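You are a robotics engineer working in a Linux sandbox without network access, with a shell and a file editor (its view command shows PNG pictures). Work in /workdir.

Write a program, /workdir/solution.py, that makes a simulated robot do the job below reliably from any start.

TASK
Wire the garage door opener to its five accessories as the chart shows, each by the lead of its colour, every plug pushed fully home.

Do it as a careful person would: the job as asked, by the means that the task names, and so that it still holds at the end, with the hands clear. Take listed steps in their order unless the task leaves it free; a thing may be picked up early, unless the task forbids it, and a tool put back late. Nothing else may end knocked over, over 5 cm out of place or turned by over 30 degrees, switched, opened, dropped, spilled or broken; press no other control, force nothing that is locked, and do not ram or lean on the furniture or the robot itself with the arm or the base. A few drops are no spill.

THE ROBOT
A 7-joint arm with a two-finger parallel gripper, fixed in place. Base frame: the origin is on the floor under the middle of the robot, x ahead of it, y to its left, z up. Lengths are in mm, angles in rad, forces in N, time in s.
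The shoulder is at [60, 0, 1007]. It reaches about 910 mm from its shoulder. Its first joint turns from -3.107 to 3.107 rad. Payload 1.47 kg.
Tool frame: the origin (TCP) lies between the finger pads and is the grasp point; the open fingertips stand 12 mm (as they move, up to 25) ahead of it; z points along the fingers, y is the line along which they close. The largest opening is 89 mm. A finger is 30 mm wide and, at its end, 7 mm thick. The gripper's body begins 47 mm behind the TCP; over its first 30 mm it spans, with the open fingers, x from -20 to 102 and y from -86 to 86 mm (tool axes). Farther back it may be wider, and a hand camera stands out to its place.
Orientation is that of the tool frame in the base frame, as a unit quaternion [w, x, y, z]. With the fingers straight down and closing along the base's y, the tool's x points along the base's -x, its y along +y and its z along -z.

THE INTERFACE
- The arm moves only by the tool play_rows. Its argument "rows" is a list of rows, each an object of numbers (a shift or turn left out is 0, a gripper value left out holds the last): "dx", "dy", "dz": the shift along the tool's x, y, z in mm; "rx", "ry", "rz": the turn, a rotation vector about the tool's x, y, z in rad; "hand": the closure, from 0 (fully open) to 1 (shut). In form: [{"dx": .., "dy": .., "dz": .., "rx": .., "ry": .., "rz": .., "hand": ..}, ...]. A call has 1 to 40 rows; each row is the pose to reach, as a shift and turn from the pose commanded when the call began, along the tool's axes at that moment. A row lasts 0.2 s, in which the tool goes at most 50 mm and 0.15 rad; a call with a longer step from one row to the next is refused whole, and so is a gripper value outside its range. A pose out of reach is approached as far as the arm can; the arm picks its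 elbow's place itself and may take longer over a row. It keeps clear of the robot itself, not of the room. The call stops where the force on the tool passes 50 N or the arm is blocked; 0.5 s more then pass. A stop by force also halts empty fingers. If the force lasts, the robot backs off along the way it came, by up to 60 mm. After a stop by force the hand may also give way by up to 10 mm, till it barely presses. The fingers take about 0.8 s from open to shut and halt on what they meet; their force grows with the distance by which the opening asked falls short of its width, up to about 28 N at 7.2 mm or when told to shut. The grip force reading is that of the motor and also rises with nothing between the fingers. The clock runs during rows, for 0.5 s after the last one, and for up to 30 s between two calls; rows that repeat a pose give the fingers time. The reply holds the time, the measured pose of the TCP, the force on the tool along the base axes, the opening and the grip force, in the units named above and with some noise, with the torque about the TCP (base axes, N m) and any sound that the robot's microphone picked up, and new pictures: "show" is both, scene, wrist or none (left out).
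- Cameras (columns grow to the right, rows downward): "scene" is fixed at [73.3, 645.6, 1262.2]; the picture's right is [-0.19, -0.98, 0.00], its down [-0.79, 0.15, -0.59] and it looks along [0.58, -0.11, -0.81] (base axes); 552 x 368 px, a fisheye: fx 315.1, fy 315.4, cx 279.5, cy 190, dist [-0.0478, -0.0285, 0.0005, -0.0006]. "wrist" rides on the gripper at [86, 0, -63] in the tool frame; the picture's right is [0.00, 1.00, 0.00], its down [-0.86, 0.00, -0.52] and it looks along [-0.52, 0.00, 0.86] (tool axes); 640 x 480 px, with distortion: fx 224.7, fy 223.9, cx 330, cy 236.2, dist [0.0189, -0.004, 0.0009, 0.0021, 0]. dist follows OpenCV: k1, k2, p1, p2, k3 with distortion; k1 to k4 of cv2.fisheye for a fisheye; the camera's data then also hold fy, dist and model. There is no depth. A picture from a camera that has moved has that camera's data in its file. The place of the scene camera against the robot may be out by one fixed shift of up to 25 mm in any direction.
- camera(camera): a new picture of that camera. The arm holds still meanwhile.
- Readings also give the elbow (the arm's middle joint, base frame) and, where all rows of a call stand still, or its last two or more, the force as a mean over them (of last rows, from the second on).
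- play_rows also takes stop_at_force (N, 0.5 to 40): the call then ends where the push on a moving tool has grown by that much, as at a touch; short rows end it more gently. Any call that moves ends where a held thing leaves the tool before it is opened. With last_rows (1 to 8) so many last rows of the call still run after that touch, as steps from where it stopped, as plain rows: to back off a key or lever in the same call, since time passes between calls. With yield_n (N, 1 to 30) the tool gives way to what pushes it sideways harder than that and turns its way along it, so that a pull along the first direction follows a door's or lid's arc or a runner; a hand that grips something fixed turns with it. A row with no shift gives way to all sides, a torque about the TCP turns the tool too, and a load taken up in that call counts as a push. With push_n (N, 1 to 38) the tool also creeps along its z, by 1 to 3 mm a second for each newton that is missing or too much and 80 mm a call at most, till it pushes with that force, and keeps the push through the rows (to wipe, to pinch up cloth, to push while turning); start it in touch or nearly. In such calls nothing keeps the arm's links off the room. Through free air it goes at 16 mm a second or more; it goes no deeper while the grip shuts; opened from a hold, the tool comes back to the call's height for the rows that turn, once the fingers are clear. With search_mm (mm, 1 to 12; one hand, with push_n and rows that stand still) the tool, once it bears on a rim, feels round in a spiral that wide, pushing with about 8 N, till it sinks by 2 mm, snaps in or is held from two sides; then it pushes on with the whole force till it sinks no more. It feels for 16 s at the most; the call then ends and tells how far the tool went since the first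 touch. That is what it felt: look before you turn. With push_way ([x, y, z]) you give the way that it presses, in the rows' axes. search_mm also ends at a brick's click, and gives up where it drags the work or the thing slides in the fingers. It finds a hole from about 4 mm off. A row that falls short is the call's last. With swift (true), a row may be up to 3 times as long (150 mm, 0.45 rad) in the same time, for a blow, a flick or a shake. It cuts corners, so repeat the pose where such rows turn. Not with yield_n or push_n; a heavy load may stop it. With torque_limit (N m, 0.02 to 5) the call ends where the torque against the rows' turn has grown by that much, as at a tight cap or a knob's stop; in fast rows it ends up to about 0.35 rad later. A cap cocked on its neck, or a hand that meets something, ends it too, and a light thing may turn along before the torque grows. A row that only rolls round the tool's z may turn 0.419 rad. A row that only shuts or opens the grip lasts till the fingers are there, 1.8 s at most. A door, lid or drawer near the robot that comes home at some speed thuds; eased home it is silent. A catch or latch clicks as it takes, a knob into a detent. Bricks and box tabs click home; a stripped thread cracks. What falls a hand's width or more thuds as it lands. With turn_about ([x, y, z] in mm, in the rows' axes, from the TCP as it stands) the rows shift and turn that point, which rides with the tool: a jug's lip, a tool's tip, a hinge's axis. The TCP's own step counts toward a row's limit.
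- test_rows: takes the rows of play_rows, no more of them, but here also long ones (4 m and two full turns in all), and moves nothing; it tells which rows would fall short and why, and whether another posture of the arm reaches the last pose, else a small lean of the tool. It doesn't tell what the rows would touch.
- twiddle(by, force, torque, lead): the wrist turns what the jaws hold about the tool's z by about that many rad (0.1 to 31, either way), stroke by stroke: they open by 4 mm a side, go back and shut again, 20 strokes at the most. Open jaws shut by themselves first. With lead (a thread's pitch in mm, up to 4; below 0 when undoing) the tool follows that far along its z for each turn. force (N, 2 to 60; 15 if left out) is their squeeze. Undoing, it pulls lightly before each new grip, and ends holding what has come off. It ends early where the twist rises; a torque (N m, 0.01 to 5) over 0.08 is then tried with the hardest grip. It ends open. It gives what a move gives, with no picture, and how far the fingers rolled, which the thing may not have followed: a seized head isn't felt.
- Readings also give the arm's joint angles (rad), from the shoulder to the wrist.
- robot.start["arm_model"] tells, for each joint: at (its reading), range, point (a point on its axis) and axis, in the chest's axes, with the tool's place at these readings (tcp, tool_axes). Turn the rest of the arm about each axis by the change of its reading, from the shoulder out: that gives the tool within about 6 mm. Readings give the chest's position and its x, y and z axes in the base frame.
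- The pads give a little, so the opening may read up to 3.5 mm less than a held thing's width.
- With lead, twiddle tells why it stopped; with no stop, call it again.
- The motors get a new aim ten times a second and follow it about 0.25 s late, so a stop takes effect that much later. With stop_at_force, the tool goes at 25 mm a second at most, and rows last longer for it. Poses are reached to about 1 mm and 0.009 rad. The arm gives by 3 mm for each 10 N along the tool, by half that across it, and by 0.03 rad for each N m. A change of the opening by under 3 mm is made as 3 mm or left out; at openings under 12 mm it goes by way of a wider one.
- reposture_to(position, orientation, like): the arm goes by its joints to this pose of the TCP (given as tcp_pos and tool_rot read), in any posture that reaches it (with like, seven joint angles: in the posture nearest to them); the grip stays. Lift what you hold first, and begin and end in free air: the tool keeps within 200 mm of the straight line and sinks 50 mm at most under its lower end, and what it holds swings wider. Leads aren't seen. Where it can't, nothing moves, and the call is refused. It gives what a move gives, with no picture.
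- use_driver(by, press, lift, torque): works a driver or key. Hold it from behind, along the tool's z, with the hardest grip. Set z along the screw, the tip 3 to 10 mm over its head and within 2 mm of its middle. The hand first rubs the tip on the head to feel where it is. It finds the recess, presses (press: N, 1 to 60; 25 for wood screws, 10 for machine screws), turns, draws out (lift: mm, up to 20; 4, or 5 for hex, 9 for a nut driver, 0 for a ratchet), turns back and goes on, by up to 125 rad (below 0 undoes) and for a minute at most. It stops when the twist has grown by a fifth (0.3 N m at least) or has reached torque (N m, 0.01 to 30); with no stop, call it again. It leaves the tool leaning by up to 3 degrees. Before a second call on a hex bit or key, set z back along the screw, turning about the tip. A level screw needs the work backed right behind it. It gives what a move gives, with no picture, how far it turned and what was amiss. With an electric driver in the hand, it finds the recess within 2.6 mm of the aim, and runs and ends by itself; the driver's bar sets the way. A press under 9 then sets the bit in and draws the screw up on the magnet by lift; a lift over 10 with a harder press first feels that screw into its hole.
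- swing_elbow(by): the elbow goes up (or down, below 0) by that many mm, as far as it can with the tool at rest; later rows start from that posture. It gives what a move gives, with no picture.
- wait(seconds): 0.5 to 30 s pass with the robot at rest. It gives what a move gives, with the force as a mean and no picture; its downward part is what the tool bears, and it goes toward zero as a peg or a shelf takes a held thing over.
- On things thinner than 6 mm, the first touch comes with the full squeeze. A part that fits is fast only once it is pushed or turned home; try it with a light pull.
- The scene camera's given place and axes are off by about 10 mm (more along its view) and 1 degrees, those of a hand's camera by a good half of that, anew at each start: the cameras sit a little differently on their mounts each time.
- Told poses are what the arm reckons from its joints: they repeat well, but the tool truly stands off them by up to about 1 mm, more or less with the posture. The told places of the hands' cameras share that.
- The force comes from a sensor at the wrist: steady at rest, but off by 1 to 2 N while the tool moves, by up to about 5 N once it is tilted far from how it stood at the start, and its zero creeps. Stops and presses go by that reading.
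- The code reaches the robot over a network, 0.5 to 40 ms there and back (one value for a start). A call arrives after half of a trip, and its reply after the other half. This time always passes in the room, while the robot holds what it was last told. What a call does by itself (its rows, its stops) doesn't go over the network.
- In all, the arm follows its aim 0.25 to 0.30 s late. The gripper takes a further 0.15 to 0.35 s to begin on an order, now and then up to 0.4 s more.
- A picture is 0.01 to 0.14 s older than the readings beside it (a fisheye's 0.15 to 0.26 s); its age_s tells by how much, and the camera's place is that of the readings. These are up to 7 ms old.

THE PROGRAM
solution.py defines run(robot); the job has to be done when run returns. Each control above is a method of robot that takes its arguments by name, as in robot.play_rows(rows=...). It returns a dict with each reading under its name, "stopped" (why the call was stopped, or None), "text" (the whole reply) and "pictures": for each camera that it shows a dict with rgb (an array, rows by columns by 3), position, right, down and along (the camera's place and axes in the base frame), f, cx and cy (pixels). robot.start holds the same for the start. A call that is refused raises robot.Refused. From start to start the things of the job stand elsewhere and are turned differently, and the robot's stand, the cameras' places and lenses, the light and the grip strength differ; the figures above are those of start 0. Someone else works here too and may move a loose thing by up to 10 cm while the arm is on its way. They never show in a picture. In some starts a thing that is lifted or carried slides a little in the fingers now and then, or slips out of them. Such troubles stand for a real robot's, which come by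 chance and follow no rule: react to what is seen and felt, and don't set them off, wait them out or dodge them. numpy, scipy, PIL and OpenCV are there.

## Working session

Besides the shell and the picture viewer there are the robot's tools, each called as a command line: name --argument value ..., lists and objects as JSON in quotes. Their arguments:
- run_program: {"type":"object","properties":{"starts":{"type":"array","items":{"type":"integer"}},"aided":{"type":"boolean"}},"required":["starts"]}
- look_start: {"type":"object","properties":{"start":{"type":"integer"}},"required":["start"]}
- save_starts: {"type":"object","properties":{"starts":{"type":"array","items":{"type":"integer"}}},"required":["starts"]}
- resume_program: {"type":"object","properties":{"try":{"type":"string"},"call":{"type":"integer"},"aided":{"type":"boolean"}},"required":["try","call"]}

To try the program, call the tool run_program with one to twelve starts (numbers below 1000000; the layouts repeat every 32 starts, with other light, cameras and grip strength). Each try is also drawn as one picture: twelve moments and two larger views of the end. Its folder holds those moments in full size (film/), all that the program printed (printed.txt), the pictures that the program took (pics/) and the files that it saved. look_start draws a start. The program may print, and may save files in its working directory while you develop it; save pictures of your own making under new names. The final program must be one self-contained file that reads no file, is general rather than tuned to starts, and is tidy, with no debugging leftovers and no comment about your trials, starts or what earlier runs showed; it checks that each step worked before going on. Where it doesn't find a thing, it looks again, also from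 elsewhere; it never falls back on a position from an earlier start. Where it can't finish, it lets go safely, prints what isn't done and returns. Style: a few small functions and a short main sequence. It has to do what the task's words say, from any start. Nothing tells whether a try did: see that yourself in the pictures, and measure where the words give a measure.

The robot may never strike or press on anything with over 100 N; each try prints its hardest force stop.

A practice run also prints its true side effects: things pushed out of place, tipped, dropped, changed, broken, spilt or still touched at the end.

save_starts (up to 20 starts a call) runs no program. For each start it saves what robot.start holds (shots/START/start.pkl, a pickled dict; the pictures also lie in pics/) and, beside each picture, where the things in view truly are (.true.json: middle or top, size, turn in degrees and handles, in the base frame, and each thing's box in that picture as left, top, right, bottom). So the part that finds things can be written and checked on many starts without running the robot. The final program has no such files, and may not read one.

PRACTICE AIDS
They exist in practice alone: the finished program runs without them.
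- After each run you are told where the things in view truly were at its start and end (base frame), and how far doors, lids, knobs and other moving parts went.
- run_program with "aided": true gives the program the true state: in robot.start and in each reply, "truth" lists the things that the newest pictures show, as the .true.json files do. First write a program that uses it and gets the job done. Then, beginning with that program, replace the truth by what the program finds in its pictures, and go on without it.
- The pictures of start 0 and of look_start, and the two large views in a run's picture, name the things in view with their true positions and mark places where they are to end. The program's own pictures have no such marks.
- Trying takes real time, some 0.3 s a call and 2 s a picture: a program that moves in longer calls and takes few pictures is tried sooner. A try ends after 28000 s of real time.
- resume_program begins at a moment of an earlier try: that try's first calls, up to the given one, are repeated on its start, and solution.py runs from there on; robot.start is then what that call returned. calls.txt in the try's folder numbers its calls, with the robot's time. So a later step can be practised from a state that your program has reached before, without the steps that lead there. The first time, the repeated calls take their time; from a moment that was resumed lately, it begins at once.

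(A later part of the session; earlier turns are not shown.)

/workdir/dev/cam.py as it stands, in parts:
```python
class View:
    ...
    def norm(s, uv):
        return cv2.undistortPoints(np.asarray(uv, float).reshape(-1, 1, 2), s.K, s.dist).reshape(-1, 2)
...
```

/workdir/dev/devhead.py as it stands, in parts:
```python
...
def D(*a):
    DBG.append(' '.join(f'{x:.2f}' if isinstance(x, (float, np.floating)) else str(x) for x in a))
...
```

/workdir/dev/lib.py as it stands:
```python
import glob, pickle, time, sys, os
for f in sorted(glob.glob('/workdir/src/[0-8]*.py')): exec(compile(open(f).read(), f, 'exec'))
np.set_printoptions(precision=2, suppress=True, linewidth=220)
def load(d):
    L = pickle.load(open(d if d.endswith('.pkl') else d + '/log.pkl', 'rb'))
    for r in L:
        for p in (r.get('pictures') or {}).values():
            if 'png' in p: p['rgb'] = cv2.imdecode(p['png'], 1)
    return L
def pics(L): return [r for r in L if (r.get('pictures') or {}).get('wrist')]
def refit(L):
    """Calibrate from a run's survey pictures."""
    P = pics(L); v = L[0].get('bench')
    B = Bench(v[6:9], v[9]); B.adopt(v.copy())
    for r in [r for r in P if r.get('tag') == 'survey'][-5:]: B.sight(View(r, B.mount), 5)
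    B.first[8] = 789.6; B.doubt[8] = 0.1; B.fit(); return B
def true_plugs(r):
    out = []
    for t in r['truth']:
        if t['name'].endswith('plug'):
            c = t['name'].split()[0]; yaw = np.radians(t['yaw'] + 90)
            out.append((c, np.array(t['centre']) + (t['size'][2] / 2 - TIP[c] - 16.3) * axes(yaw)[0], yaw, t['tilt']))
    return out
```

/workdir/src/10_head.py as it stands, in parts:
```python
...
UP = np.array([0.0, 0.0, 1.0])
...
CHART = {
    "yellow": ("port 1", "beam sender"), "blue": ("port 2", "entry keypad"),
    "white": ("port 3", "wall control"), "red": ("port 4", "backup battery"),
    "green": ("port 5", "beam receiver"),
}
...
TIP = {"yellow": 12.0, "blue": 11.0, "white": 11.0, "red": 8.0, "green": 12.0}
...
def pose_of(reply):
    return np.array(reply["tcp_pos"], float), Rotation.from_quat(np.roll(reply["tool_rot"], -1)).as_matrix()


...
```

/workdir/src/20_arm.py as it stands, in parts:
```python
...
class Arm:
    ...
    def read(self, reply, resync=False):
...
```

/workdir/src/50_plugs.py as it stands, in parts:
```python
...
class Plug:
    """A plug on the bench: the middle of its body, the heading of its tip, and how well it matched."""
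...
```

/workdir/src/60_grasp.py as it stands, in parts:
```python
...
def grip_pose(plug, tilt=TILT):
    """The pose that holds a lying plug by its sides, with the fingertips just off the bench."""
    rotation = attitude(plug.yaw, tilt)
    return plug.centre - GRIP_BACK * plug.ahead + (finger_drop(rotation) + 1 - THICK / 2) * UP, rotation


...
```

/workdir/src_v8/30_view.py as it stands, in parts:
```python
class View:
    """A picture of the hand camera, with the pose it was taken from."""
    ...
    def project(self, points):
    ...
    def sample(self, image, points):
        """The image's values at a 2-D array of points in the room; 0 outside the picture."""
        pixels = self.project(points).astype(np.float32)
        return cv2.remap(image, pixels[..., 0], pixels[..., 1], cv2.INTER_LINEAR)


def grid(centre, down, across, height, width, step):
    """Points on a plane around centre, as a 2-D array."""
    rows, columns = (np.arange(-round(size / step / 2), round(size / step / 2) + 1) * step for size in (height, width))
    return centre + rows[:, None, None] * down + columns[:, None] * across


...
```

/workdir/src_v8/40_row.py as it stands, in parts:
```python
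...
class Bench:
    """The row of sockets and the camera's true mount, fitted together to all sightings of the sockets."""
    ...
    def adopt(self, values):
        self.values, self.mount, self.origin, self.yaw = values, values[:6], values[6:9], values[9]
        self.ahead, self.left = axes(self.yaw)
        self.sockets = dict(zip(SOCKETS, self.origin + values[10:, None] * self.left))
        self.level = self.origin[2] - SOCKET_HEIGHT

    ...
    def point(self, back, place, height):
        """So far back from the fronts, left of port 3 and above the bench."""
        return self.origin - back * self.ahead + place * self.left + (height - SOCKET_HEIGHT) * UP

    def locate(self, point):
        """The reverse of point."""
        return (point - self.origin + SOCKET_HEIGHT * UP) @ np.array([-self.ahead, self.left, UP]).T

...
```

run_program --starts '[33,37,42,43,44,45,46,47]' --aided true

```text
start 33: the program ran to its end; ended at 1524 s after 857 calls; force stops 3, the hardest at 63 N; side effects: none; picture: runs/010_start33/film.png
truly, at the start (base frame, mm): yellow lead middle [-1.0, 563.0, 743.0]; yellow plug middle [97.0, 605.0, 747.0], turned -53.0 degrees; yellow plug middle [66.0, 647.0, 747.0], turned -53.0 degrees; blue lead middle [226.0, 324.0, 743.0]; blue plug middle [296.0, 406.0, 748.0], turned -54.0 degrees; blue plug middle [326.0, 363.0, 747.0], turned -55.0 degrees; white lead middle [200.0, 360.0, 744.0]; white plug middle [258.0, 452.0, 747.0], turned -17.0 degrees; white plug middle [208.0, 467.0, 747.0], turned -17.0 degrees; red lead middle [386.0, 185.0, 744.0]; red plug middle [395.0, 290.0, 747.0], turned -18.0 degrees; red plug middle [445.0, 274.0, 747.0], turned -18.0 degrees; green lead middle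 [434.0, 146.0, 744.0]; green plug middle [498.0, 234.0, 748.0], turned -48.0 degrees; green plug middle [529.0, 193.0, 747.0], turned -50.0 degrees
truly, at the end (base frame, mm): yellow lead middle [128.0, 547.0, 764.0]; yellow plug middle [270.0, 539.0, 790.0], turned -45.0 degrees; yellow plug middle [121.0, 687.0, 790.0], turned -44.0 degrees; blue lead middle [358.0, 361.0, 764.0]; blue plug middle [301.0, 507.0, 789.0], turned -45.0 degrees; blue plug middle [467.0, 341.0, 790.0], turned -46.0 degrees; white lead middle [195.0, 479.0, 762.0]; white plug middle [333.0, 475.0, 790.0], turned -46.0 degrees; white plug middle [192.0, 616.0, 789.0], turned -45.0 degrees; red lead middle [356.0, 268.0, 759.0]; red plug middle [363.0, 442.0, 789.0], turned -45.0 degrees; red plug middle [462.0, 171.0, 748.0], turned -86.0 degrees; green lead middle [451.0, 240.0, 755.0]; green plug middle [384.0, 404.0, 752.0], turned 0.0 degrees; green plug middle [601.0, 208.0, 790.0], turned -45.0 degrees; wiring chart middle [340.0, 992.0, 873.0], turned -39.0 degrees
not done: ['port 5', 'backup battery'] False

start 37: the program ran to its end; ended at 1114 s after 677 calls; force stops 0; side effects: none; picture: runs/010_start37/film.png
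truly, at the start (base frame, mm): yellow lead middle [433.0, 566.0, 743.0]; yellow plug middle [508.0, 488.0, 747.0], turned -123.0 degrees; yellow plug middle [536.0, 532.0, 747.0], turned -123.0 degrees; blue lead middle [429.0, 195.0, 744.0]; blue plug middle [519.0, 253.0, 747.0], turned -72.0 degrees; blue plug middle [535.0, 204.0, 747.0], turned -72.0 degrees; white lead middle [416.0, 330.0, 743.0]; white plug middle [520.0, 305.0, 747.0], turned -89.0 degrees; white plug middle [519.0, 357.0, 747.0], turned -89.0 degrees; red lead middle [402.0, 154.0, 743.0]; red plug middle [512.0, 152.0, 748.0], turned -97.0 degrees; red plug middle [491.0, 108.0, 747.0], turned -103.0 degrees; green lead middle [430.0, 43.0, 743.0]; green plug middle [534.0, 15.0, 747.0], turned -119.0 degrees; green plug middle [508.0, -31.0, 747.0], turned -119.0 degrees
truly, at the end (base frame, mm): yellow lead middle [475.0, 445.0, 764.0]; yellow plug middle [572.0, 340.0, 790.0], turned -91.0 degrees; yellow plug middle [568.0, 549.0, 790.0], turned -88.0 degrees; blue lead middle [491.0, 234.0, 756.0]; blue plug middle [571.0, 294.0, 790.0], turned -88.0 degrees; blue plug middle [557.0, 302.0, 747.0], turned -41.0 degrees; white lead middle [476.0, 350.0, 763.0]; white plug middle [571.0, 250.0, 790.0], turned -91.0 degrees; white plug middle [570.0, 450.0, 789.0], turned -91.0 degrees; red lead middle [485.0, 87.0, 760.0]; red plug middle [569.0, 204.0, 789.0], turned -89.0 degrees; red plug middle [570.0, -37.0, 790.0], turned -91.0 degrees; green lead middle [491.0, 15.0, 768.0]; green plug middle [567.0, 159.0, 789.0], turned -89.0 degrees; green plug middle [572.0, -128.0, 790.0], turned -91.0 degrees
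not done: ['port 5', 'beam sender', 'entry keypad'] False

start 42: the program ran to its end; ended at 1098 s after 635 calls; force stops 0; side effects: none; picture: runs/010_start42/film.png
truly, at the start (base frame, mm): yellow lead middle [-7.0, 543.0, 743.0]; yellow plug middle [80.0, 606.0, 747.0], turned -40.0 degrees; yellow plug middle [40.0, 639.0, 747.0], turned -40.0 degrees; blue lead middle [237.0, 350.0, 744.0]; blue plug middle [226.0, 457.0, 747.0], turned -8.0 degrees; blue plug middle [277.0, 450.0, 747.0], turned -8.0 degrees; white lead middle [116.0, 409.0, 743.0]; white plug middle [165.0, 504.0, 747.0], turned -13.0 degrees; white plug middle [115.0, 516.0, 747.0], turned -13.0 degrees; red lead middle [248.0, 284.0, 743.0]; red plug middle [304.0, 373.0, 747.0], turned -46.0 degrees; red plug middle [339.0, 336.0, 747.0], turned -46.0 degrees; green lead middle [381.0, 151.0, 743.0]; green plug middle [464.0, 220.0, 747.0], turned -64.0 degrees; green plug middle [486.0, 173.0, 747.0], turned -64.0 degrees
truly, at the end (base frame, mm): yellow lead middle [126.0, 546.0, 763.0]; yellow plug middle [267.0, 536.0, 789.0], turned -45.0 degrees; yellow plug middle [121.0, 687.0, 790.0], turned -45.0 degrees; blue lead middle [338.0, 371.0, 772.0]; blue plug middle [301.0, 507.0, 790.0], turned -44.0 degrees; white lead middle [194.0, 479.0, 764.0]; white plug middle [333.0, 475.0, 790.0], turned -46.0 degrees; white plug middle [192.0, 616.0, 790.0], turned -44.0 degrees; wiring chart middle [407.0, 938.0, 873.0], turned -61.0 degrees
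not done: ['port 1'] False

start 43: the program ran to its end; ended at 1151 s after 635 calls; force stops 0; side effects: none; picture: runs/010_start43/film.png
truly, at the start (base frame, mm): yellow lead middle [396.0, 467.0, 743.0]; yellow plug middle [503.0, 454.0, 747.0], turned -83.0 degrees; yellow plug middle [496.0, 505.0, 747.0], turned -83.0 degrees; blue lead middle [410.0, 71.0, 744.0]; blue plug middle [503.0, 123.0, 747.0], turned -74.0 degrees; blue plug middle [518.0, 73.0, 748.0], turned -77.0 degrees; white lead middle [396.0, 306.0, 743.0]; white plug middle [499.0, 278.0, 747.0], turned -91.0 degrees; white plug middle [500.0, 330.0, 747.0], turned -91.0 degrees; red lead middle [411.0, -2.0, 744.0]; red plug middle [515.0, 11.0, 747.0], turned -96.0 degrees; red plug middle [510.0, -41.0, 747.0], turned -96.0 degrees; green lead middle [389.0, -156.0, 743.0]; green plug middle [474.0, -89.0, 747.0], turned -65.0 degrees; green plug middle [495.0, -136.0, 747.0], turned -65.0 degrees
truly, at the end (base frame, mm): yellow lead middle [477.0, 345.0, 766.0]; yellow plug middle [572.0, 240.0, 790.0], turned -90.0 degrees; yellow plug middle [572.0, 450.0, 790.0], turned -90.0 degrees; blue lead middle [482.0, 77.0, 762.0]; blue plug middle [571.0, 195.0, 790.0], turned -89.0 degrees; blue plug middle [571.0, -40.0, 790.0], turned -91.0 degrees; white lead middle [474.0, 248.0, 762.0]; white plug middle [571.0, 150.0, 790.0], turned -90.0 degrees; white plug middle [567.0, 349.0, 789.0], turned -86.0 degrees; red lead middle [489.0, 2.0, 765.0]; red plug middle [570.0, 104.0, 790.0], turned -88.0 degrees; red plug middle [569.0, -136.0, 790.0], turned -93.0 degrees; green lead middle [494.0, -84.0, 771.0]; green plug middle [572.0, 60.0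, 790.0], turned -90.0 degrees; green plug middle [572.0, -228.0, 790.0], turned -91.0 degrees; wiring chart middle [853.0, 385.0, 873.0], turned -80.0 degrees
not done: ['wall control'] False

start 44: the program ran to its end; ended at 965 s after 555 calls; force stops 0; side effects: none; picture: runs/010_start44/film.png
truly, at the start (base frame, mm): yellow lead middle [93.0, 511.0, 744.0]; yellow plug middle [172.0, 585.0, 747.0], turned -33.0 degrees; yellow plug middle [129.0, 612.0, 747.0], turned -32.0 degrees; blue lead middle [320.0, 275.0, 743.0]; blue plug middle [356.0, 376.0, 747.0], turned -33.0 degrees; blue plug middle [400.0, 348.0, 747.0], turned -34.0 degrees; white lead middle [135.0, 429.0, 743.0]; white plug middle [236.0, 482.0, 747.0], turned -50.0 degrees; white plug middle [194.0, 505.0, 748.0], turned -57.0 degrees; red lead middle [329.0, 204.0, 744.0]; red plug middle [399.0, 283.0, 748.0], turned -57.0 degrees; red plug middle [430.0, 238.0, 747.0], turned -57.0 degrees; green lead middle [435.0, 114.0, 743.0]; green plug middle [500.0, 200.0, 747.0], turned -51.0 degrees; green plug middle [533.0, 160.0, 747.0], turned -51.0 degrees
truly, at the end (base frame, mm): yellow lead middle [160.0, 522.0, 767.0]; yellow plug middle [305.0, 504.0, 790.0], turned -46.0 degrees; yellow plug middle [157.0, 652.0, 790.0], turned -44.0 degrees; blue lead middle [357.0, 325.0, 761.0]; blue plug middle [337.0, 471.0, 790.0], turned -44.0 degrees; blue plug middle [503.0, 305.0, 790.0], turned -46.0 degrees; white lead middle [245.0, 448.0, 764.0]; white plug middle [368.0, 440.0, 790.0], turned -46.0 degrees; white plug middle [226.0, 579.0, 789.0], turned -43.0 degrees; red lead middle [424.0, 261.0, 761.0]; red plug middle [399.0, 406.0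, 790.0], turned -44.0 degrees; red plug middle [570.0, 236.0, 790.0], turned -46.0 degrees; green lead middle [479.0, 219.0, 771.0]; green plug middle [432.0, 376.0, 790.0], turned -45.0 degrees; green plug middle [636.0, 173.0, 790.0], turned -45.0 degrees; wiring chart middle [401.0, 807.0, 873.0], turned -27.0 degrees
not done: [] False

start 45: the program ran to its end; ended at 1024 s after 591 calls; force stops 1, the hardest at 50 N; side effects: none; picture: runs/010_start45/film.png
truly, at the start (base frame, mm): yellow lead middle [393.0, 465.0, 743.0]; yellow plug middle [501.0, 454.0, 747.0], turned -84.0 degrees; yellow plug middle [494.0, 506.0, 747.0], turned -82.0 degrees; blue lead middle [395.0, 244.0, 743.0]; blue plug middle [496.0, 278.0, 747.0], turned -84.0 degrees; blue plug middle [501.0, 227.0, 747.0], turned -85.0 degrees; white lead middle [389.0, 420.0, 745.0]; white plug middle [468.0, 349.0, 747.0], turned -116.0 degrees; white plug middle [495.0, 393.0, 748.0], turned -118.0 degrees; red lead middle [422.0, 127.0, 743.0]; red plug middle [526.0, 110.0, 747.0], turned -113.0 degrees; red plug middle [505.0, 63.0, 747.0], turned -114.0 degrees; green lead middle [374.0, -184.0, 743.0]; green plug middle [442.0, -101.0, 747.0], turned -53.0 degrees; green plug middle [473.0, -143.0, 747.0], turned -54.0 degrees
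truly, at the end (base frame, mm): yellow lead middle [475.0, 397.0, 764.0]; yellow plug middle [567.0, 289.0, 789.0], turned -89.0 degrees; yellow plug middle [572.0, 500.0, 790.0], turned -90.0 degrees; blue lead middle [482.0, 127.0, 762.0]; blue plug middle [571.0, 245.0, 790.0], turned -89.0 degrees; blue plug middle [571.0, 10.0, 790.0], turned -90.0 degrees; white lead middle [477.0, 301.0, 762.0]; white plug middle [571.0, 200.0, 790.0], turned -90.0 degrees; white plug middle [571.0, 400.0, 790.0], turned -90.0 degrees; red lead middle [483.0, 33.0, 761.0]; red plug middle [569.0, 154.0, 790.0], turned -86.0 degrees; red plug middle [570.0, -87.0, 790.0], turned -91.0 degrees; green lead middle [493.0, -34.0, 772.0]; green plug middle [572.0, 110.0, 790.0], turned -90.0 degrees; green plug middle [572.0, -178.0, 790.0], turned -90.0 degrees; wiring chart middle [942.0, 543.0, 873.0], turned -76.0 degrees
not done: ['port 1'] False

start 46: the program ran to its end; ended at 1086 s after 602 calls; force stops 0; side effects: none; picture: runs/010_start46/film.png
truly, at the start (base frame, mm): yellow lead middle [-4.0, 476.0, 741.0]; yellow plug middle [73.0, 552.0, 748.0], turned -32.0 degrees; yellow plug middle [28.0, 578.0, 747.0], turned -32.0 degrees; blue lead middle [210.0, 354.0, 743.0]; blue plug middle [265.0, 446.0, 747.0], turned -45.0 degrees; blue plug middle [302.0, 409.0, 747.0], turned -45.0 degrees; white lead middle [99.0, 551.0, 743.0]; white plug middle [206.0, 551.0, 747.0], turned -76.0 degrees; white plug middle [193.0, 601.0, 747.0], turned -76.0 degrees; red lead middle [310.0, 267.0, 743.0]; red plug middle [329.0, 371.0, 747.0], turned -24.0 degrees; red plug middle [376.0, 350.0, 747.0], turned -24.0 degrees; green lead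 middle [431.0, 235.0, 743.0]; green plug middle [472.0, 335.0, 747.0], turned -36.0 degrees; green plug middle [514.0, 304.0, 747.0], turned -36.0 degrees
truly, at the end (base frame, mm): yellow lead middle [163.0, 584.0, 762.0]; yellow plug middle [305.0, 574.0, 790.0], turned -44.0 degrees; yellow plug middle [157.0, 723.0, 790.0], turned -45.0 degrees; blue lead middle [357.0, 396.0, 761.0]; blue plug middle [337.0, 542.0, 790.0], turned -44.0 degrees; blue plug middle [503.0, 376.0, 790.0], turned -46.0 degrees; white lead middle [221.0, 533.0, 763.0]; white plug middle [368.0, 510.0, 790.0], turned -46.0 degrees; white plug middle [227.0, 651.0, 790.0], turned -43.0 degrees; red lead middle [423.0, 332.0, 761.0]; red plug middle [399.0, 477.0, 790.0], turned -45.0 degrees; red plug middle [570.0, 306.0, 790.0], turned -45.0 degrees; green lead middle [479.0, 290.0, 771.0]; green plug middle [433.0, 447.0, 790.0], turned -45.0 degrees; green plug middle [636.0, 244.0, 790.0], turned -45.0 degrees; wiring chart middle [227.0, 984.0, 873.0], turned -24.0 degrees
not done: [] False

start 47: the program crashed; ended at 237 s after 124 calls; force stops 0; side effects: none; picture: runs/010_start47/film.png
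truly, at the start (base frame, mm): yellow lead middle [18.0, 561.0, 743.0]; yellow plug middle [124.0, 578.0, 747.0], turned -67.0 degrees; yellow plug middle [104.0, 626.0, 747.0], turned -67.0 degrees; blue lead middle [200.0, 369.0, 744.0]; blue plug middle [278.0, 455.0, 748.0], turned -50.0 degrees; blue plug middle [288.0, 408.0, 747.0], turned -48.0 degrees; white lead middle [264.0, 413.0, 744.0]; white plug middle [308.0, 509.0, 747.0], turned -7.0 degrees; white plug middle [255.0, 521.0, 747.0], turned -12.0 degrees; red lead middle [342.0, 342.0, 745.0]; red plug middle [352.0, 447.0, 747.0], turned -19.0 degrees; red plug middle [400.0, 430.0, 747.0], turned -21.0 degrees; green lead middle [518.0, 171.0, 743.0]; green plug middle [569.0, 266.0, 747.0], turned -42.0 degrees; green plug middle [607.0, 231.0, 747.0], turned -42.0 degrees
truly, at the end (base frame, mm): yellow lead middle [18.0, 561.0, 743.0]; yellow plug middle [124.0, 578.0, 747.0], turned -67.0 degrees; yellow plug middle [104.0, 626.0, 747.0], turned -67.0 degrees; blue lead middle [206.0, 367.0, 743.0]; blue plug middle [288.0, 443.0, 748.0], turned -57.0 degrees; blue plug middle [295.0, 407.0, 747.0], turned -46.0 degrees; white lead middle [325.0, 369.0, 745.0]; white plug middle [398.0, 433.0, 748.0], turned -9.0 degrees; white plug middle [255.0, 507.0, 747.0], turned 19.0 degrees; red lead middle [438.0, 260.0, 754.0]; red plug middle [439.0, 361.0, 747.0], turned -44.0 degrees; red plug middle [570.0, 306.0, 790.0], turned -45.0 degrees; green plug middle [524.0, 206.0, 747.0], turned -8.0 degrees
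Traceback (most recent call last):
  File "solution.py", line 981, in run
    try: main(RB)
         ~~~~^^^^
  File "solution.py", line 929, in main
    fill(arm, bench, name, filled)
    ~~~~^^^^^^^^^^^^^^^^^^^^^^^^^^
  File "solution.py", line 883, in fill
    tug(arm, bench, sight, plugs[-parking], lane)
                                 ^^^^^^^^
TypeError: The numpy boolean negative, the `-` operator, is not supported, use the `~` operator or the logical_not function instead.
```

```bash
cd /workdir && sed -i "s/elif w\[0\]=='check': .*/elif w[0]=='check':\n                v=l.replace('[',' ').replace(']',' ').split()\n                if float(v[-3])<0.55 or abs(float(v[-2]))>2.5: o.append(' '.join(v[1:]))/" dev/sum.py && python3 dev/sum.py 'runs/010_start33' runs/010_start37 runs/010_start42 runs/010_start43 runs/010_start45 -bad | sed -E 's/putting back None [0-9. ]+\[[^]]*\]/pb/' | cut -c1-420
```

```text
##### runs/010_start33
red backup battery #73  76,-221,24,0.98, 99,-175,26,0.95 | T-0.2,-0.3,-0.5,0,90 | p5.7:12,0,-3 | SEARCH 3.38[-17.3 -0.6 -0.2 ] | max15 OK | g0.8
red port 4 #217  98,-176,31,0.98 | FLIP | T0.5,-0.1,-1.,0,90 | p6.5:12,1,-3 | SEARCH 5.58[-19.5 -0.8 0.1] | max21 OK | g0.5
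white wall control #251 28,79,-20,0.63 | park at [ 70. 125.] | way None
white wall control #253 28,79,-21,0.66 | park at [ 70. 125.] | way None
white wall control #255 28,79,-19,0.66 | tug [66. 92.] cost 18.78 touch 0.04 w 3.00 | tugged False
yellow beam sender #314  82,310,-4,0.99, 88,259,-7,0.99 | T-0.,-0.1,-0.7,0,90 | p13.9:12,5,-4 | SEARCH 2.13[-16.1 -0.6 -0.1] | OK | g2.1
green port 5 #388  46,-323,-25,0.74 | FLIP | T0.1,0.1,3.,0,69 | p13.3:12,1,-4 | SEARCH 10.53[-24.5 -0.8 5.6 ] | c6 | p-4.6:35,0,-2 | c6 | p-4.2:-0,-0,0 | pressed -4.20
final False | port 5 -0.09 7.74 48.31 | p-1.4:42,2,-7 | pressed -1.40 | p-1.2:42,7,-9 | pressed -1.19
green beam receiver #512  33,-118,50,0.84 | park at [ 70. -328.] | way None
green beam receiver #514  33,-117,50,0.84 | park at [ 70. -328.] | way None
green beam receiver #516  33,-117,50,0.82 | tug [ 61. -145.] cost 63.38 touch 2.92 w 3.00 | tugged True
green beam receiver #530  62,-181,21,0.93 | park at [ 70. -328.] | cl184 e-0,25:156 s0.92 | w 0.00
green beam receiver #544  54,-192,22,0.73 | park at [ 70. -328.] | cl164 e-0,25:160 s0.86 | w 0.00
green beam receiver #558  38,-203,10,0.72 | park at [ 70. -328.] | cl200 e-10,25:196 s0.75 | w 4.60
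green beam receiver #572  55,-197,19,0.77 | tug [ 103. -216.] cost 16.63 touch -0.15 w 2.70 | tugged True | note 585 {'stopped in row 4': 'the force on the tool passed its limit at 63 N (the readings are from after the
green beam receiver #586  59,-267,6,0.87 | park at [ 70. -328.] | note 587 {'stopped in row 4': 'the force on the tool passed its limit at 60 N (the readings are from after the | weak close view [0.42] 0.42 | cl8 e0,0:8 s0.87 | laid | note 600 {'stopped in row 3': 'the force on the tool passed its limit at 61 N (the readings are from after the | note 601 {'heard': 'pop'}
green port 5 #603  65,-323,-3,0.73 | note 605 {'heard': 'thud'} | FLIP | T-0.3,0.1,3.1,0,72 | p12.4:15,1,-3 | SEARCH 9.44[-23.4 -0.9 3.9] | p-3.3:34,0,-2 | c5 | p-5.4:0,0,-0 | pressed -5.37
final True | p-0.9:40,-4,-11 | pressed -0.91 | backup battery -0.50 -11.56 -0.17 | p-1.0:41,1,-8 | pressed -1.05 | port 5 0.05 11.95 17.36 | p-0.9:43,3,-7 | pressed -0.87 | p-0.9:43,3,-11 | pressed -0.93 | p-1.1:44,4,-12 | pressed -1.07 | p-1.1:43,5,-11 | pressed -1.08 | p-1.2:40,8,-9 | pressed -1.19 | p-0.9:41,9,-8 | pressed -0.94
##### runs/010_start37
red backup battery #65  92,-143,-15,0.77, 71,-99,-6,0.98 | FLIP | T1.2,-0.7,-0.9,0,90 | p6.9:14,1,-4 | SEARCH 6.60[-20.6 -0.2 0.0] | c5 | max21 OK | g1.3
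white wall control #105  67,107,2,0.88,65,55,-1,0.97 | T-1.9,0.1,-0.9,0,90 | p7.9:7,3,-2 | p3.5:15,6,-4 | c7 | note 147 {'stopped in row 2': 'the held thing left the tool; the commanded pose is now the measured one'} | p3.9:23,4,-4 | pressed 1.64
blue port 2 #201  49,-48,37,0.93 | park at [70. -3.] | way None
blue port 2 #203  49,-48,37,0.92 | park at [70. -3.] | way None
blue port 2 #205  50,-49,37,0.92 | tug [162. -97.] cost 127.17 touch 0.01 w 2.70 | tugged True
blue port 2 #219 68,30,53,0.69 | park at [70. 3.] | way None
red port 4 #225  81,-36,40,1.0 | FLIP | cl36 e0,0:0 s1.00 | T-0.2,0.3,0.,0,89 | p6.4:11,2,-3 | SEARCH 5.86[-19.8 -0.3 0.1 ] | max20 OK | g0.9
blue entry keypad #261 42,55,54,0.98 | way None
blue entry keypad #263 42,55,54,0.97 | way None
blue entry keypad #265 42,55,54,0.97 | no tug 0
blue entry keypad #267 42,55,54,0.98 | way None
blue entry keypad #269 42,56,54,0.98 | way None
blue entry keypad #271 42,55,54,0.98 | no tug 0
blue entry keypad #273 42,55,54,0.98 | way None
blue entry keypad #275 42,55,54,0.98 | way None
blue entry keypad #277 42,55,54,0.98 | no tug 0
blue entry keypad #279 42,55,54,0.98 | way None
blue entry keypad #281 42,55,53,0.97 | way None
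blue entry keypad #283 42,55,54,0.98 | no tug 0
yellow beam sender #285  50,283,-28,0.99, 78,238,-35,0.94 | T0.4,-0.1,-0.6,0,90 | p7.8:6,4,-2 | p6.2:14,5,-3 | c7 | note 323 {'stopped in row 4': 'the held thing left the tool; the commanded pose is now the measured one'} | p4.3:16,4,-3 | pressed 4.45 | note 324 {'stopped in row 3': 'the held thing left the tool; the commanded pose is now the measured one'}
green port 5 #385  69,-325,4,0.95 | FLIP | T-0.2,-0.4,-0.7,0,90 | p6.5:8,1,-3 | p5.5:15,2,-3 | c5 | p4.4:43,3,-8 | pressed 4.36
final False | entry keypad -0.10 -5.31 31.13 | port 5 1.00 5.21 -0.53 | p4.0:40,2,-11 | pressed 4.05 | p-0.8:40,3,-10 | pressed -0.83 | note 502 {'stopped in row 4': 'the held thing left the tool; the commanded pose is now the measured one'} | p1.6:8,2,-2 | pressed 1.23 | p3.9:40,9,-6 | pressed 3.87
blue port 2 #531 42,56,54,0.97 | park at [150. -3.] | way None
blue port 2 #533 42,55,54,0.97 | park at [150. -3.] | way None
blue port 2 #535 42,56,54,0.97 | tug [ 79. -51.] cost 526.94 touch 0.41 w 2.70 | tugged True
blue port 2 #551 29,48,-133,0.74 | park at [150. -3.] | way None
blue entry keypad #553 29,48,-133,0.74 | way None
blue entry keypad #555 29,48,-134,0.73 | way None
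blue entry keypad #557 29,47,-133,0.74 | no tug 0
blue entry keypad #559 29,48,-133,0.73 | way None
blue entry keypad #561 29,48,-133,0.73 | way None
blue entry keypad #563 29,48,-133,0.74 | no tug 0
blue entry keypad #565 29,48,-133,0.74 | way None
blue entry keypad #567 29,48,-133,0.74 | way None
blue entry keypad #569 29,48,-134,0.73 | no tug 0
blue entry keypad #571 29,48,-133,0.74 | way None
blue entry keypad #573 29,48,-134,0.73 | way None
blue entry keypad #575 29,48,-134,0.73 | no tug 0
final False | entry keypad -0.73 0.05 2.6 | port 5 0.99 6.13 -1.02 | p4.2:41,2,-12 | pressed 4.19 | p-0.8:41,4,-10 | pressed -0.75 | max7 OK | pressed 1.25 | g1.1 | p4.0:40,11,-6 | pressed 3.97
##### runs/010_start42
white wall control #117 138,182,34,0.99,110,139,32,0.98 | REFUSED reposture_to it found no way there; nothing moved | REFUSED reposture_to it found no way there; nothing moved | REFUSED reposture_to it found no way there; nothing moved | FLIP | T0.3,-0.3,-0.6,0,90 | p6.8:6,1,-1 | p5.0:14,3,-2 | c7 | max35 OK | pressed -1.90 | g-1.5 | note 165 {'stopped in row 8': 'the held thing left the tool; the commanded pose is n
blue port 2 #206  74,-25,63,0.85 | park at [80. -3.] | way None
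blue port 2 #208  74,-25,62,0.86 | park at [70. -3.] | way None
blue port 2 #210  74,-25,63,0.87 | tug [ 93. -60.] cost 317.85 touch 0.10 w 3.20 | tugged False
blue entry keypad #266  24,-25,3,0.9 | FLIP | cl204 e-70,0:204 s1.00 | w 0.00
yellow port 1 #381  65,253,2,0.93 | T-0.2,-0.4,-0.5,0,93 | p8.6:4,1,1 | p4.3:17,3,-4 | c5 | p2.6:41,4,-11 | pressed 2.62
final False | p-1.5:41,1,-8 | pressed -1.51 | p2.6:41,4,-11 | pressed 2.63 | p-1.6:43,8,-10 | pressed -1.55
final False | p-1.3:42,3,-8 | pressed -1.29 | p2.8:40,4,-10 | pressed 2.80 | p-1.3:43,7,-10 | pressed -1.33
##### runs/010_start43
red backup battery #69  73,-191,-8,0.96, 68,-140,-8,0.96 | FLIP | cl44 e0,0:8 s1.00 | T-0.7,0.,-0.6,0,90 | p5.5:15,0,-3 | SEARCH 4.53[-18.5 -0.5 -0.4] | max18 OK | g0.4
white wall control #107  83,181,-1,0.99, 85,129,-2,0.99 | T0.4,-0.5,-0.3,0,90 | p6.6:6,1,-2 | p5.3:13,4,-5 | c6 | note 148 {'stopped in row 4': 'the held thing left the tool; the commanded pose is now the measured one'} | p3.7:33,4,-5 | pressed 3.79
blue port 2 #185  33,-106,0,0.91 | park at [70. -3.] | FLIP | cl508 e0,25:456 s0.98 | w 0.00
blue port 2 #199  32,-104,2,0.93 | park at [70. -3.] | FLIP | cl484 e-0,25:444 s0.99 | w 0.00
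blue port 2 #213  28,-101,1,0.99 | tug [ 125. -122.] cost 570.32 touch 0.16 w 4.80 | tugged True
red port 4 #248 204,-40,91,1.0 | FLIP | T0.3,-0.1,-0.7,0,90 | p5.9:11,2,-3 | SEARCH 5.21[-19.2 -0.6 0.0] | max16 OK | g0.4
blue entry keypad #286 69,-1,1,0.96 | FLIP | T1.,-0.2,-0.5,0,90 | p7.7:4,1,-1 | p6.0:13,1,-3 | c7 | p2.9:41,-1,-7 | pressed 2.91
yellow beam sender #352  90,354,9,0.99, 69,255,-3,0.98 | T0.6,-0.4,-0.6,1,90 | p14.0:11,5,-4 | SEARCH 7.02[-21.0 -0.7 -0.2] | max17 OK | g0.9
final False | entry keypad 0.97 2.57 0.71 | p2.4:41,0,-7 | pressed 2.43 | p-1.2:39,1,-8 | pressed -1.24 | wall control 0.82 2.7 -0.89 | p3.9:42,6,-8 | pressed 3.93
final False | entry keypad 0.98 2.52 1.46 | p0.7:40,-1,-8 | pressed 0.73 | p-1.1:39,1,-8 | pressed -1.12 | wall control 0.81 2.51 -0.99 | p3.6:42,6,-8 | pressed 3.61
##### runs/010_start45
red backup battery #67  79,-138,-25,0.96, 58,-91,-23,0.96 | FLIP | T0.,0.,-0.,0,90 | p6.4:12,-1,-4 | SEARCH 5.37[-19.3 -0.4 -0.6] | max18 OK | g0.9
white wall control #102  89,194,-28,0.99,116,150,-27,0.99 | T-0.6,-0.1,-0.7,0,88 | p6.2:4,2,-1 | p4.1:13,4,-4 | c6 | p3.0:42,9,-7 | pressed 2.98
red port 4 #207  56,-105,46,0.97 | way None
red port 4 #209  56,-106,46,0.97 | way None
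red port 4 #211  56,-105,46,0.97 | tug [ 106. -144.] cost 6.13 touch 0.18 w 3.10 | tugged False
yellow port 1 #339  82,252,9,0.98 | T-0.4,-0.4,-0.,0,91 | p8.1:6,0,-2 | p6.4:13,2,-3 | c7 | p4.4:42,5,-9 | pressed 4.36
final False | p-0.5:44,2,-11 | pressed -0.47 | port 1 0.98 4.78 -0.55 | p4.4:40,6,-10 | pressed 4.44 | wall control 0.82 6.94 -1.52 | p3.2:43,8,-9 | pressed 3.18
final False | p-0.5:41,2,-11 | pressed -0.53 | port 1 0.95 3.82 -0.41 | p4.3:41,4,-8 | pressed 4.26 | wall control 0.84 6.46 -0.05 | p2.8:42,8,-8 | pressed 2.82 | note 587 {'heard': 'snap', 'stopped in row 4': 'the force on the tool passed its limit at 50 N (the readings a
```

```bash
cd /workdir && python3 dev/sheet.py 0.6 4 010/43:185-199 010/42:206,266-280 010/37:201,219,261 010/33:388-392 && python3 -c "
import cv2;print(cv2.imread('/workdir/view/a.png').shape)"
```

```text
(1152, 1536, 3)
```

View /workdir/view/a.png

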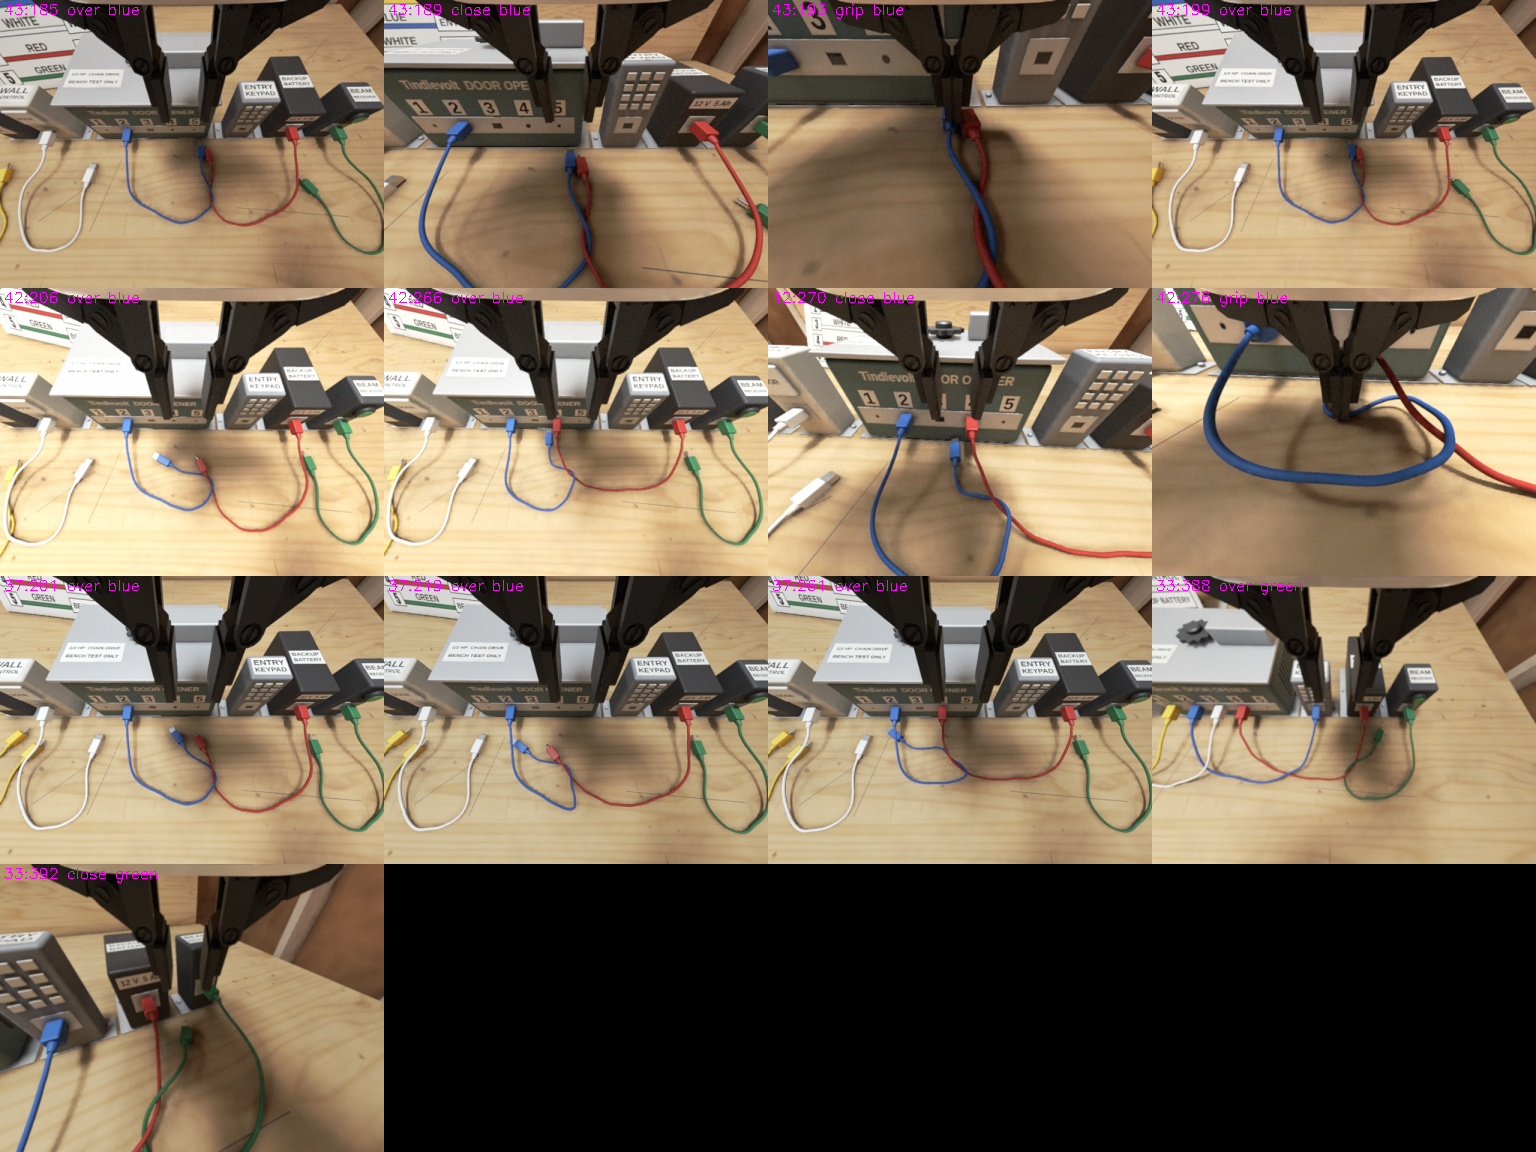

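```bash
cd /workdir && python3 - <<'E'
exec(open('/workdir/dev/lib.py').read())
L=load('runs/010_start33'); B=refit(L); F=np.array([B.ahead,B.left,UP])
for r in L:
    if 580<=r.get('call',0)<=588: print(r['call'], r['t'], B.locate(np.array(r['tcp_pos'])).round(), F@r.get('mean force',r['contact_force']), r['gripper_width'], r.get('heard'), str(r['stopped'])[:50], np.round(r['joint angles'],1))
E
python3 dev/sheet.py 0.6 4 010/33:572-590
```

```text
580 1064.3 [ 104. -217.   26.] [0.35 0.49 0.1 ] 23.9 None None [ 1.1  0.3 -0.4  2.3  0.3  0.5  2.3]
581 1065.8 [ 104. -217.   26.] [0.35 0.49 0.04] 2.7 None None [ 1.1  0.3 -0.4  2.3  0.3  0.5  2.3]
582 1070.2 [ 107. -283.   47.] [2.48 1.62 0.1 ] 2.7 None stopped in row 13: the force on the tool changed b [ 1.   0.3 -0.6  2.3  0.3  0.6  2.6]
583 1071.6 [ 106. -282.   47.] [3.47 2.94 0.11] 23.6 None None [ 1.   0.3 -0.5  2.3  0.3  0.6  2.6]
584 1073.0 [ 105. -280.  110.] [10.89  4.94 -6.5 ] 22.8 None None [ 1.1  0.1 -0.6  2.3  0.1  0.7  2.7]
585 1075.0 [  85. -263.  144.] [  9.55   0.06 -12.8 ] 23.9 None stopped in row 4: the force on the tool passed its [ 1.1  0.1 -0.6  2.1  0.1  0.9  2.8]
586 1075.8 [  84. -263.  143.] [  8.26   0.06 -11.15] 23.6 None None [ 1.1  0.2 -0.6  2.1  0.1  0.9  2.8]
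587 1077.2 [  79. -261.  173.] [-0.14 -0.14  2.  ] 23.9 None stopped in row 4: the force on the tool passed its [ 1.1  0.1 -0.6  2.1  0.1  1.   2.7]
588 1078.7 [  71. -268.  261.] [ 0.35  0.49 -0.6 ] 23.9 None None [ 0.4 -0.1  0.   2.2  0.1  0.9  2.7]
```

View /workdir/view/a.png

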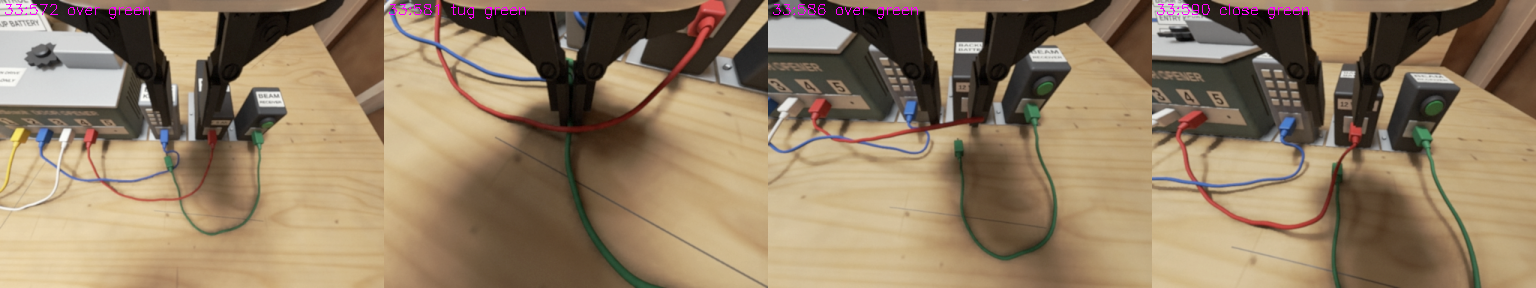

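```bash
cd /workdir && cat > dev/hand_data.py <<'E'
exec(open('/workdir/dev/lib.py').read())
out=[]
for d in sorted(sum([glob.glob(a) for a in sys.argv[2:]],[])):
    L=load(d)
    if 'bench' not in L[0]: continue
    B=refit(L); P=pics(L)
    for i,r in enumerate(P):
        if r.get('tag','').startswith('standoff') and r.get('truth'):
            c=r['tag'].split()[1]; pos,R=pose_of(r)
            T=[t for t in r['truth'] if t['name']==c+' plug']
            if not T: continue
            t=min(T,key=lambda t:np.linalg.norm(np.array(t['centre'])-pos))
            if np.linalg.norm(np.array(t['centre'])-pos)>45: continue
            g=[q for q in P[:i] if q.get('tag','').startswith('grip')][-1]
            keep=lambda r:{k:r[k] for k in ('pictures','tcp_pos','tool_rot','call','tag')}
            for q in (r,g): q['pictures']['wrist'].pop('png',None)
            out.append(dict(run=d[5:],r=keep(r),g=keep(g),values=B.values.copy(),colour=c,t=t))
pickle.dump(out,open(sys.argv[1],'wb')); print(len(out)); print(out[0]['t'])
E
python3 dev/hand_data.py /workdir/hand.pkl 'runs/009*' 'runs/010*' && cat > dev/t.py <<'E'
exec(open('/workdir/dev/lib.py').read())
H=pickle.load(open('hand.pkl','rb'))
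import collections
print(collections.Counter((h['colour'],int(h['t']['tilt']//4*4)) for h in H))
ims=[]
for c in CHART:
    S=sorted([h for h in H if h['colour']==c],key=lambda h:h['t']['tilt'])
    for h in [S[i] for i in (0,2,len(S)//3,len(S)//2,len(S)//2+3,-5,-2,-1)]:
        v=View(h['r'],h['values'][:6]); p=v.project(v.tcp+v.tool@np.array([-3,0,18.]))
        x,y=p.round().astype(int); im=v.rgb[y-48:y+48,x-32:x+32][::-1,::-1,::-1]
        im=cv2.resize((255*(im/255.)**0.6).astype(np.uint8),None,fx=3,fy=3,interpolation=cv2.INTER_CUBIC)[20:260]
        im=np.ascontiguousarray(im); cv2.putText(im,f"{h['run'][-2:]} {h['t']['tilt']}",(3,14),0,0.5,(255,0,255),1); ims.append(im)
cv2.imwrite('view/a.png',np.vstack([np.hstack(ims[i:i+8]) for i in range(0,40,8)]))
E
python3 dev/t.py
```

```text
243
{'name': 'green plug', 'centre': [572.0, 179.0, 788.0], 'size': [15.0, 15.0, 52.0], 'yaw': -45.0, 'tilt': 90, 'foot_top_z': [781.0, 796.0]}
Counter({('red', 88): 70, ('yellow', 88): 32, ('green', 88): 28, ('white', 88): 27, ('blue', 88): 26, ('green', 76): 11, ('green', 72): 10, ('yellow', 80): 8, ('red', 84): 4, ('yellow', 84): 4, ('green', 68): 3, ('blue', 92): 3, ('white', 80): 2, ('yellow', 92): 2, ('green', 80): 2, ('white', 84): 2, ('red', 92): 2, ('green', 84): 1, ('green', 64): 1, ('white', 72): 1, ('white', 76): 1, ('green', 92): 1, ('yellow', 96): 1, ('green', 96): 1})
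```

View /workdir/view/a.png

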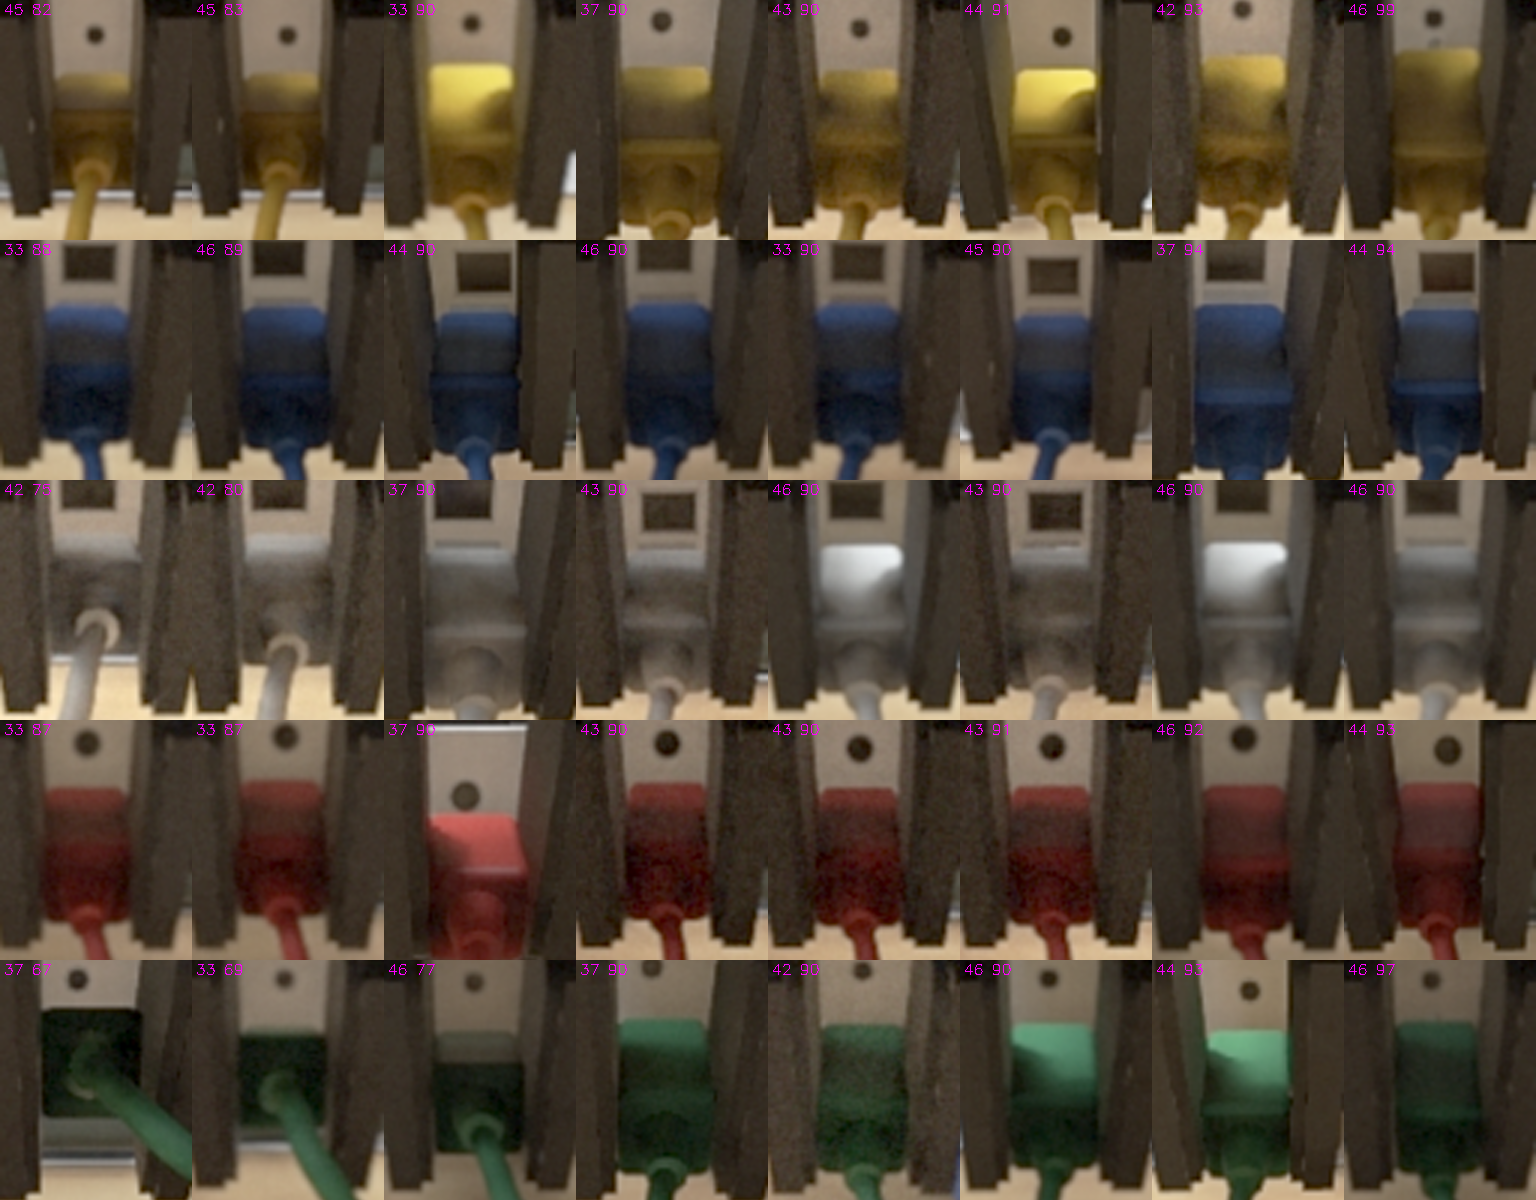

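```bash
cd /workdir && cat > dev/t.py <<'E'
exec(open('/workdir/dev/lib.py').read())
H=pickle.load(open('hand.pkl','rb'))
rows=[];D=[]
for h in H:
    B=Bench(h['values'][6:9],h['values'][9]); B.adopt(h['values']); v=View(h['r'],B.mount); c=h['colour']
    tilt=np.arcsin(v.tool[:,2]@B.ahead)
    p=Plug(c,np.zeros(3),B.yaw); g=grip_pose(p,tilt); centre=v.tcp-g[0]
    t=h['t']; th=np.radians(90-t['tilt']); ax=B.ahead*np.cos(th)-UP*np.sin(th)
    tc=np.array(t['centre'])+(t['size'][2]/2-TIP[c]-14-2.6)*ax
    z=np.arange(-34,30,0.25); ys=np.arange(-9,9.1,0.5)
    P=centre+z[:,None,None]*UP+ys[:,None]*B.left
    im=v.sample(v.rgb,P)
    D.append(dict(c=c,im=im,cam=(v.position-centre)@np.array([B.ahead,UP]).T,true=((tc-centre)@B.ahead,(tc-centre)@UP,90-t['tilt']),run=h['run'],call=h['r']['call'],wood=np.median(np.log(v.sample(v.rgb,grid(B.point(130,B.locate(v.position)[1],0),B.ahead,B.left,220,400,4)).reshape(-1,3)+4)[lambda a:a] ,0) if 0 else None,tilt=tilt,view=v,B=B,centre=centre))
pickle.dump([{k:x for k,x in d.items() if k not in('view','B')} for d in D],open('prof.pkl','wb'))
def edges(cam,dx,dz,th):
    C=np.array([(14,7.5),(-14,7.5),(14,-7.5),(-14,-7.5)]); th=np.radians(th)
    x=dx+C[:,0]*np.cos(th)+C[:,1]*np.sin(th); zz=dz-C[:,0]*np.sin(th)+C[:,1]*np.cos(th)
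    e=cam[1]+(zz-cam[1])*(-cam[0])/(x-cam[0]); return e.max(),e.min()
ims=[]
for c in CHART:
    S=sorted([d for d in D if d['c']==c],key=lambda d:d['true'][2]); S=[S[i] for i in np.linspace(0,len(S)-1,32).astype(int)]
    R=[]
    for d in S:
        im=(255*(d['im']/255)**0.6).astype(np.uint8)[...,::-1].copy()
        im=cv2.resize(im,(44,256))
        for e in edges(d['cam'],*d['true']): i=int((e+34)*4); im[max(i,0):i+1,:5]=(255,0,255)
        R.append(np.pad(im[::-1],((0,0),(0,4),(0,0))))
    ims.append(np.hstack(R))
cv2.imwrite('view/a.png',cv2.resize(np.vstack(ims),None,fx=1,fy=0.8))
T=np.array([d['true'] for d in D]); k=abs(T[:,2])<1; print(T[k].mean(0),T[k].std(0),np.mean([d['cam'] for d in D],0))
E
python3 dev/t.py
```

```text
[ 0.56 -0.57  0.  ] [0.96 0.45 0.  ] [-111.22   57.04]
```

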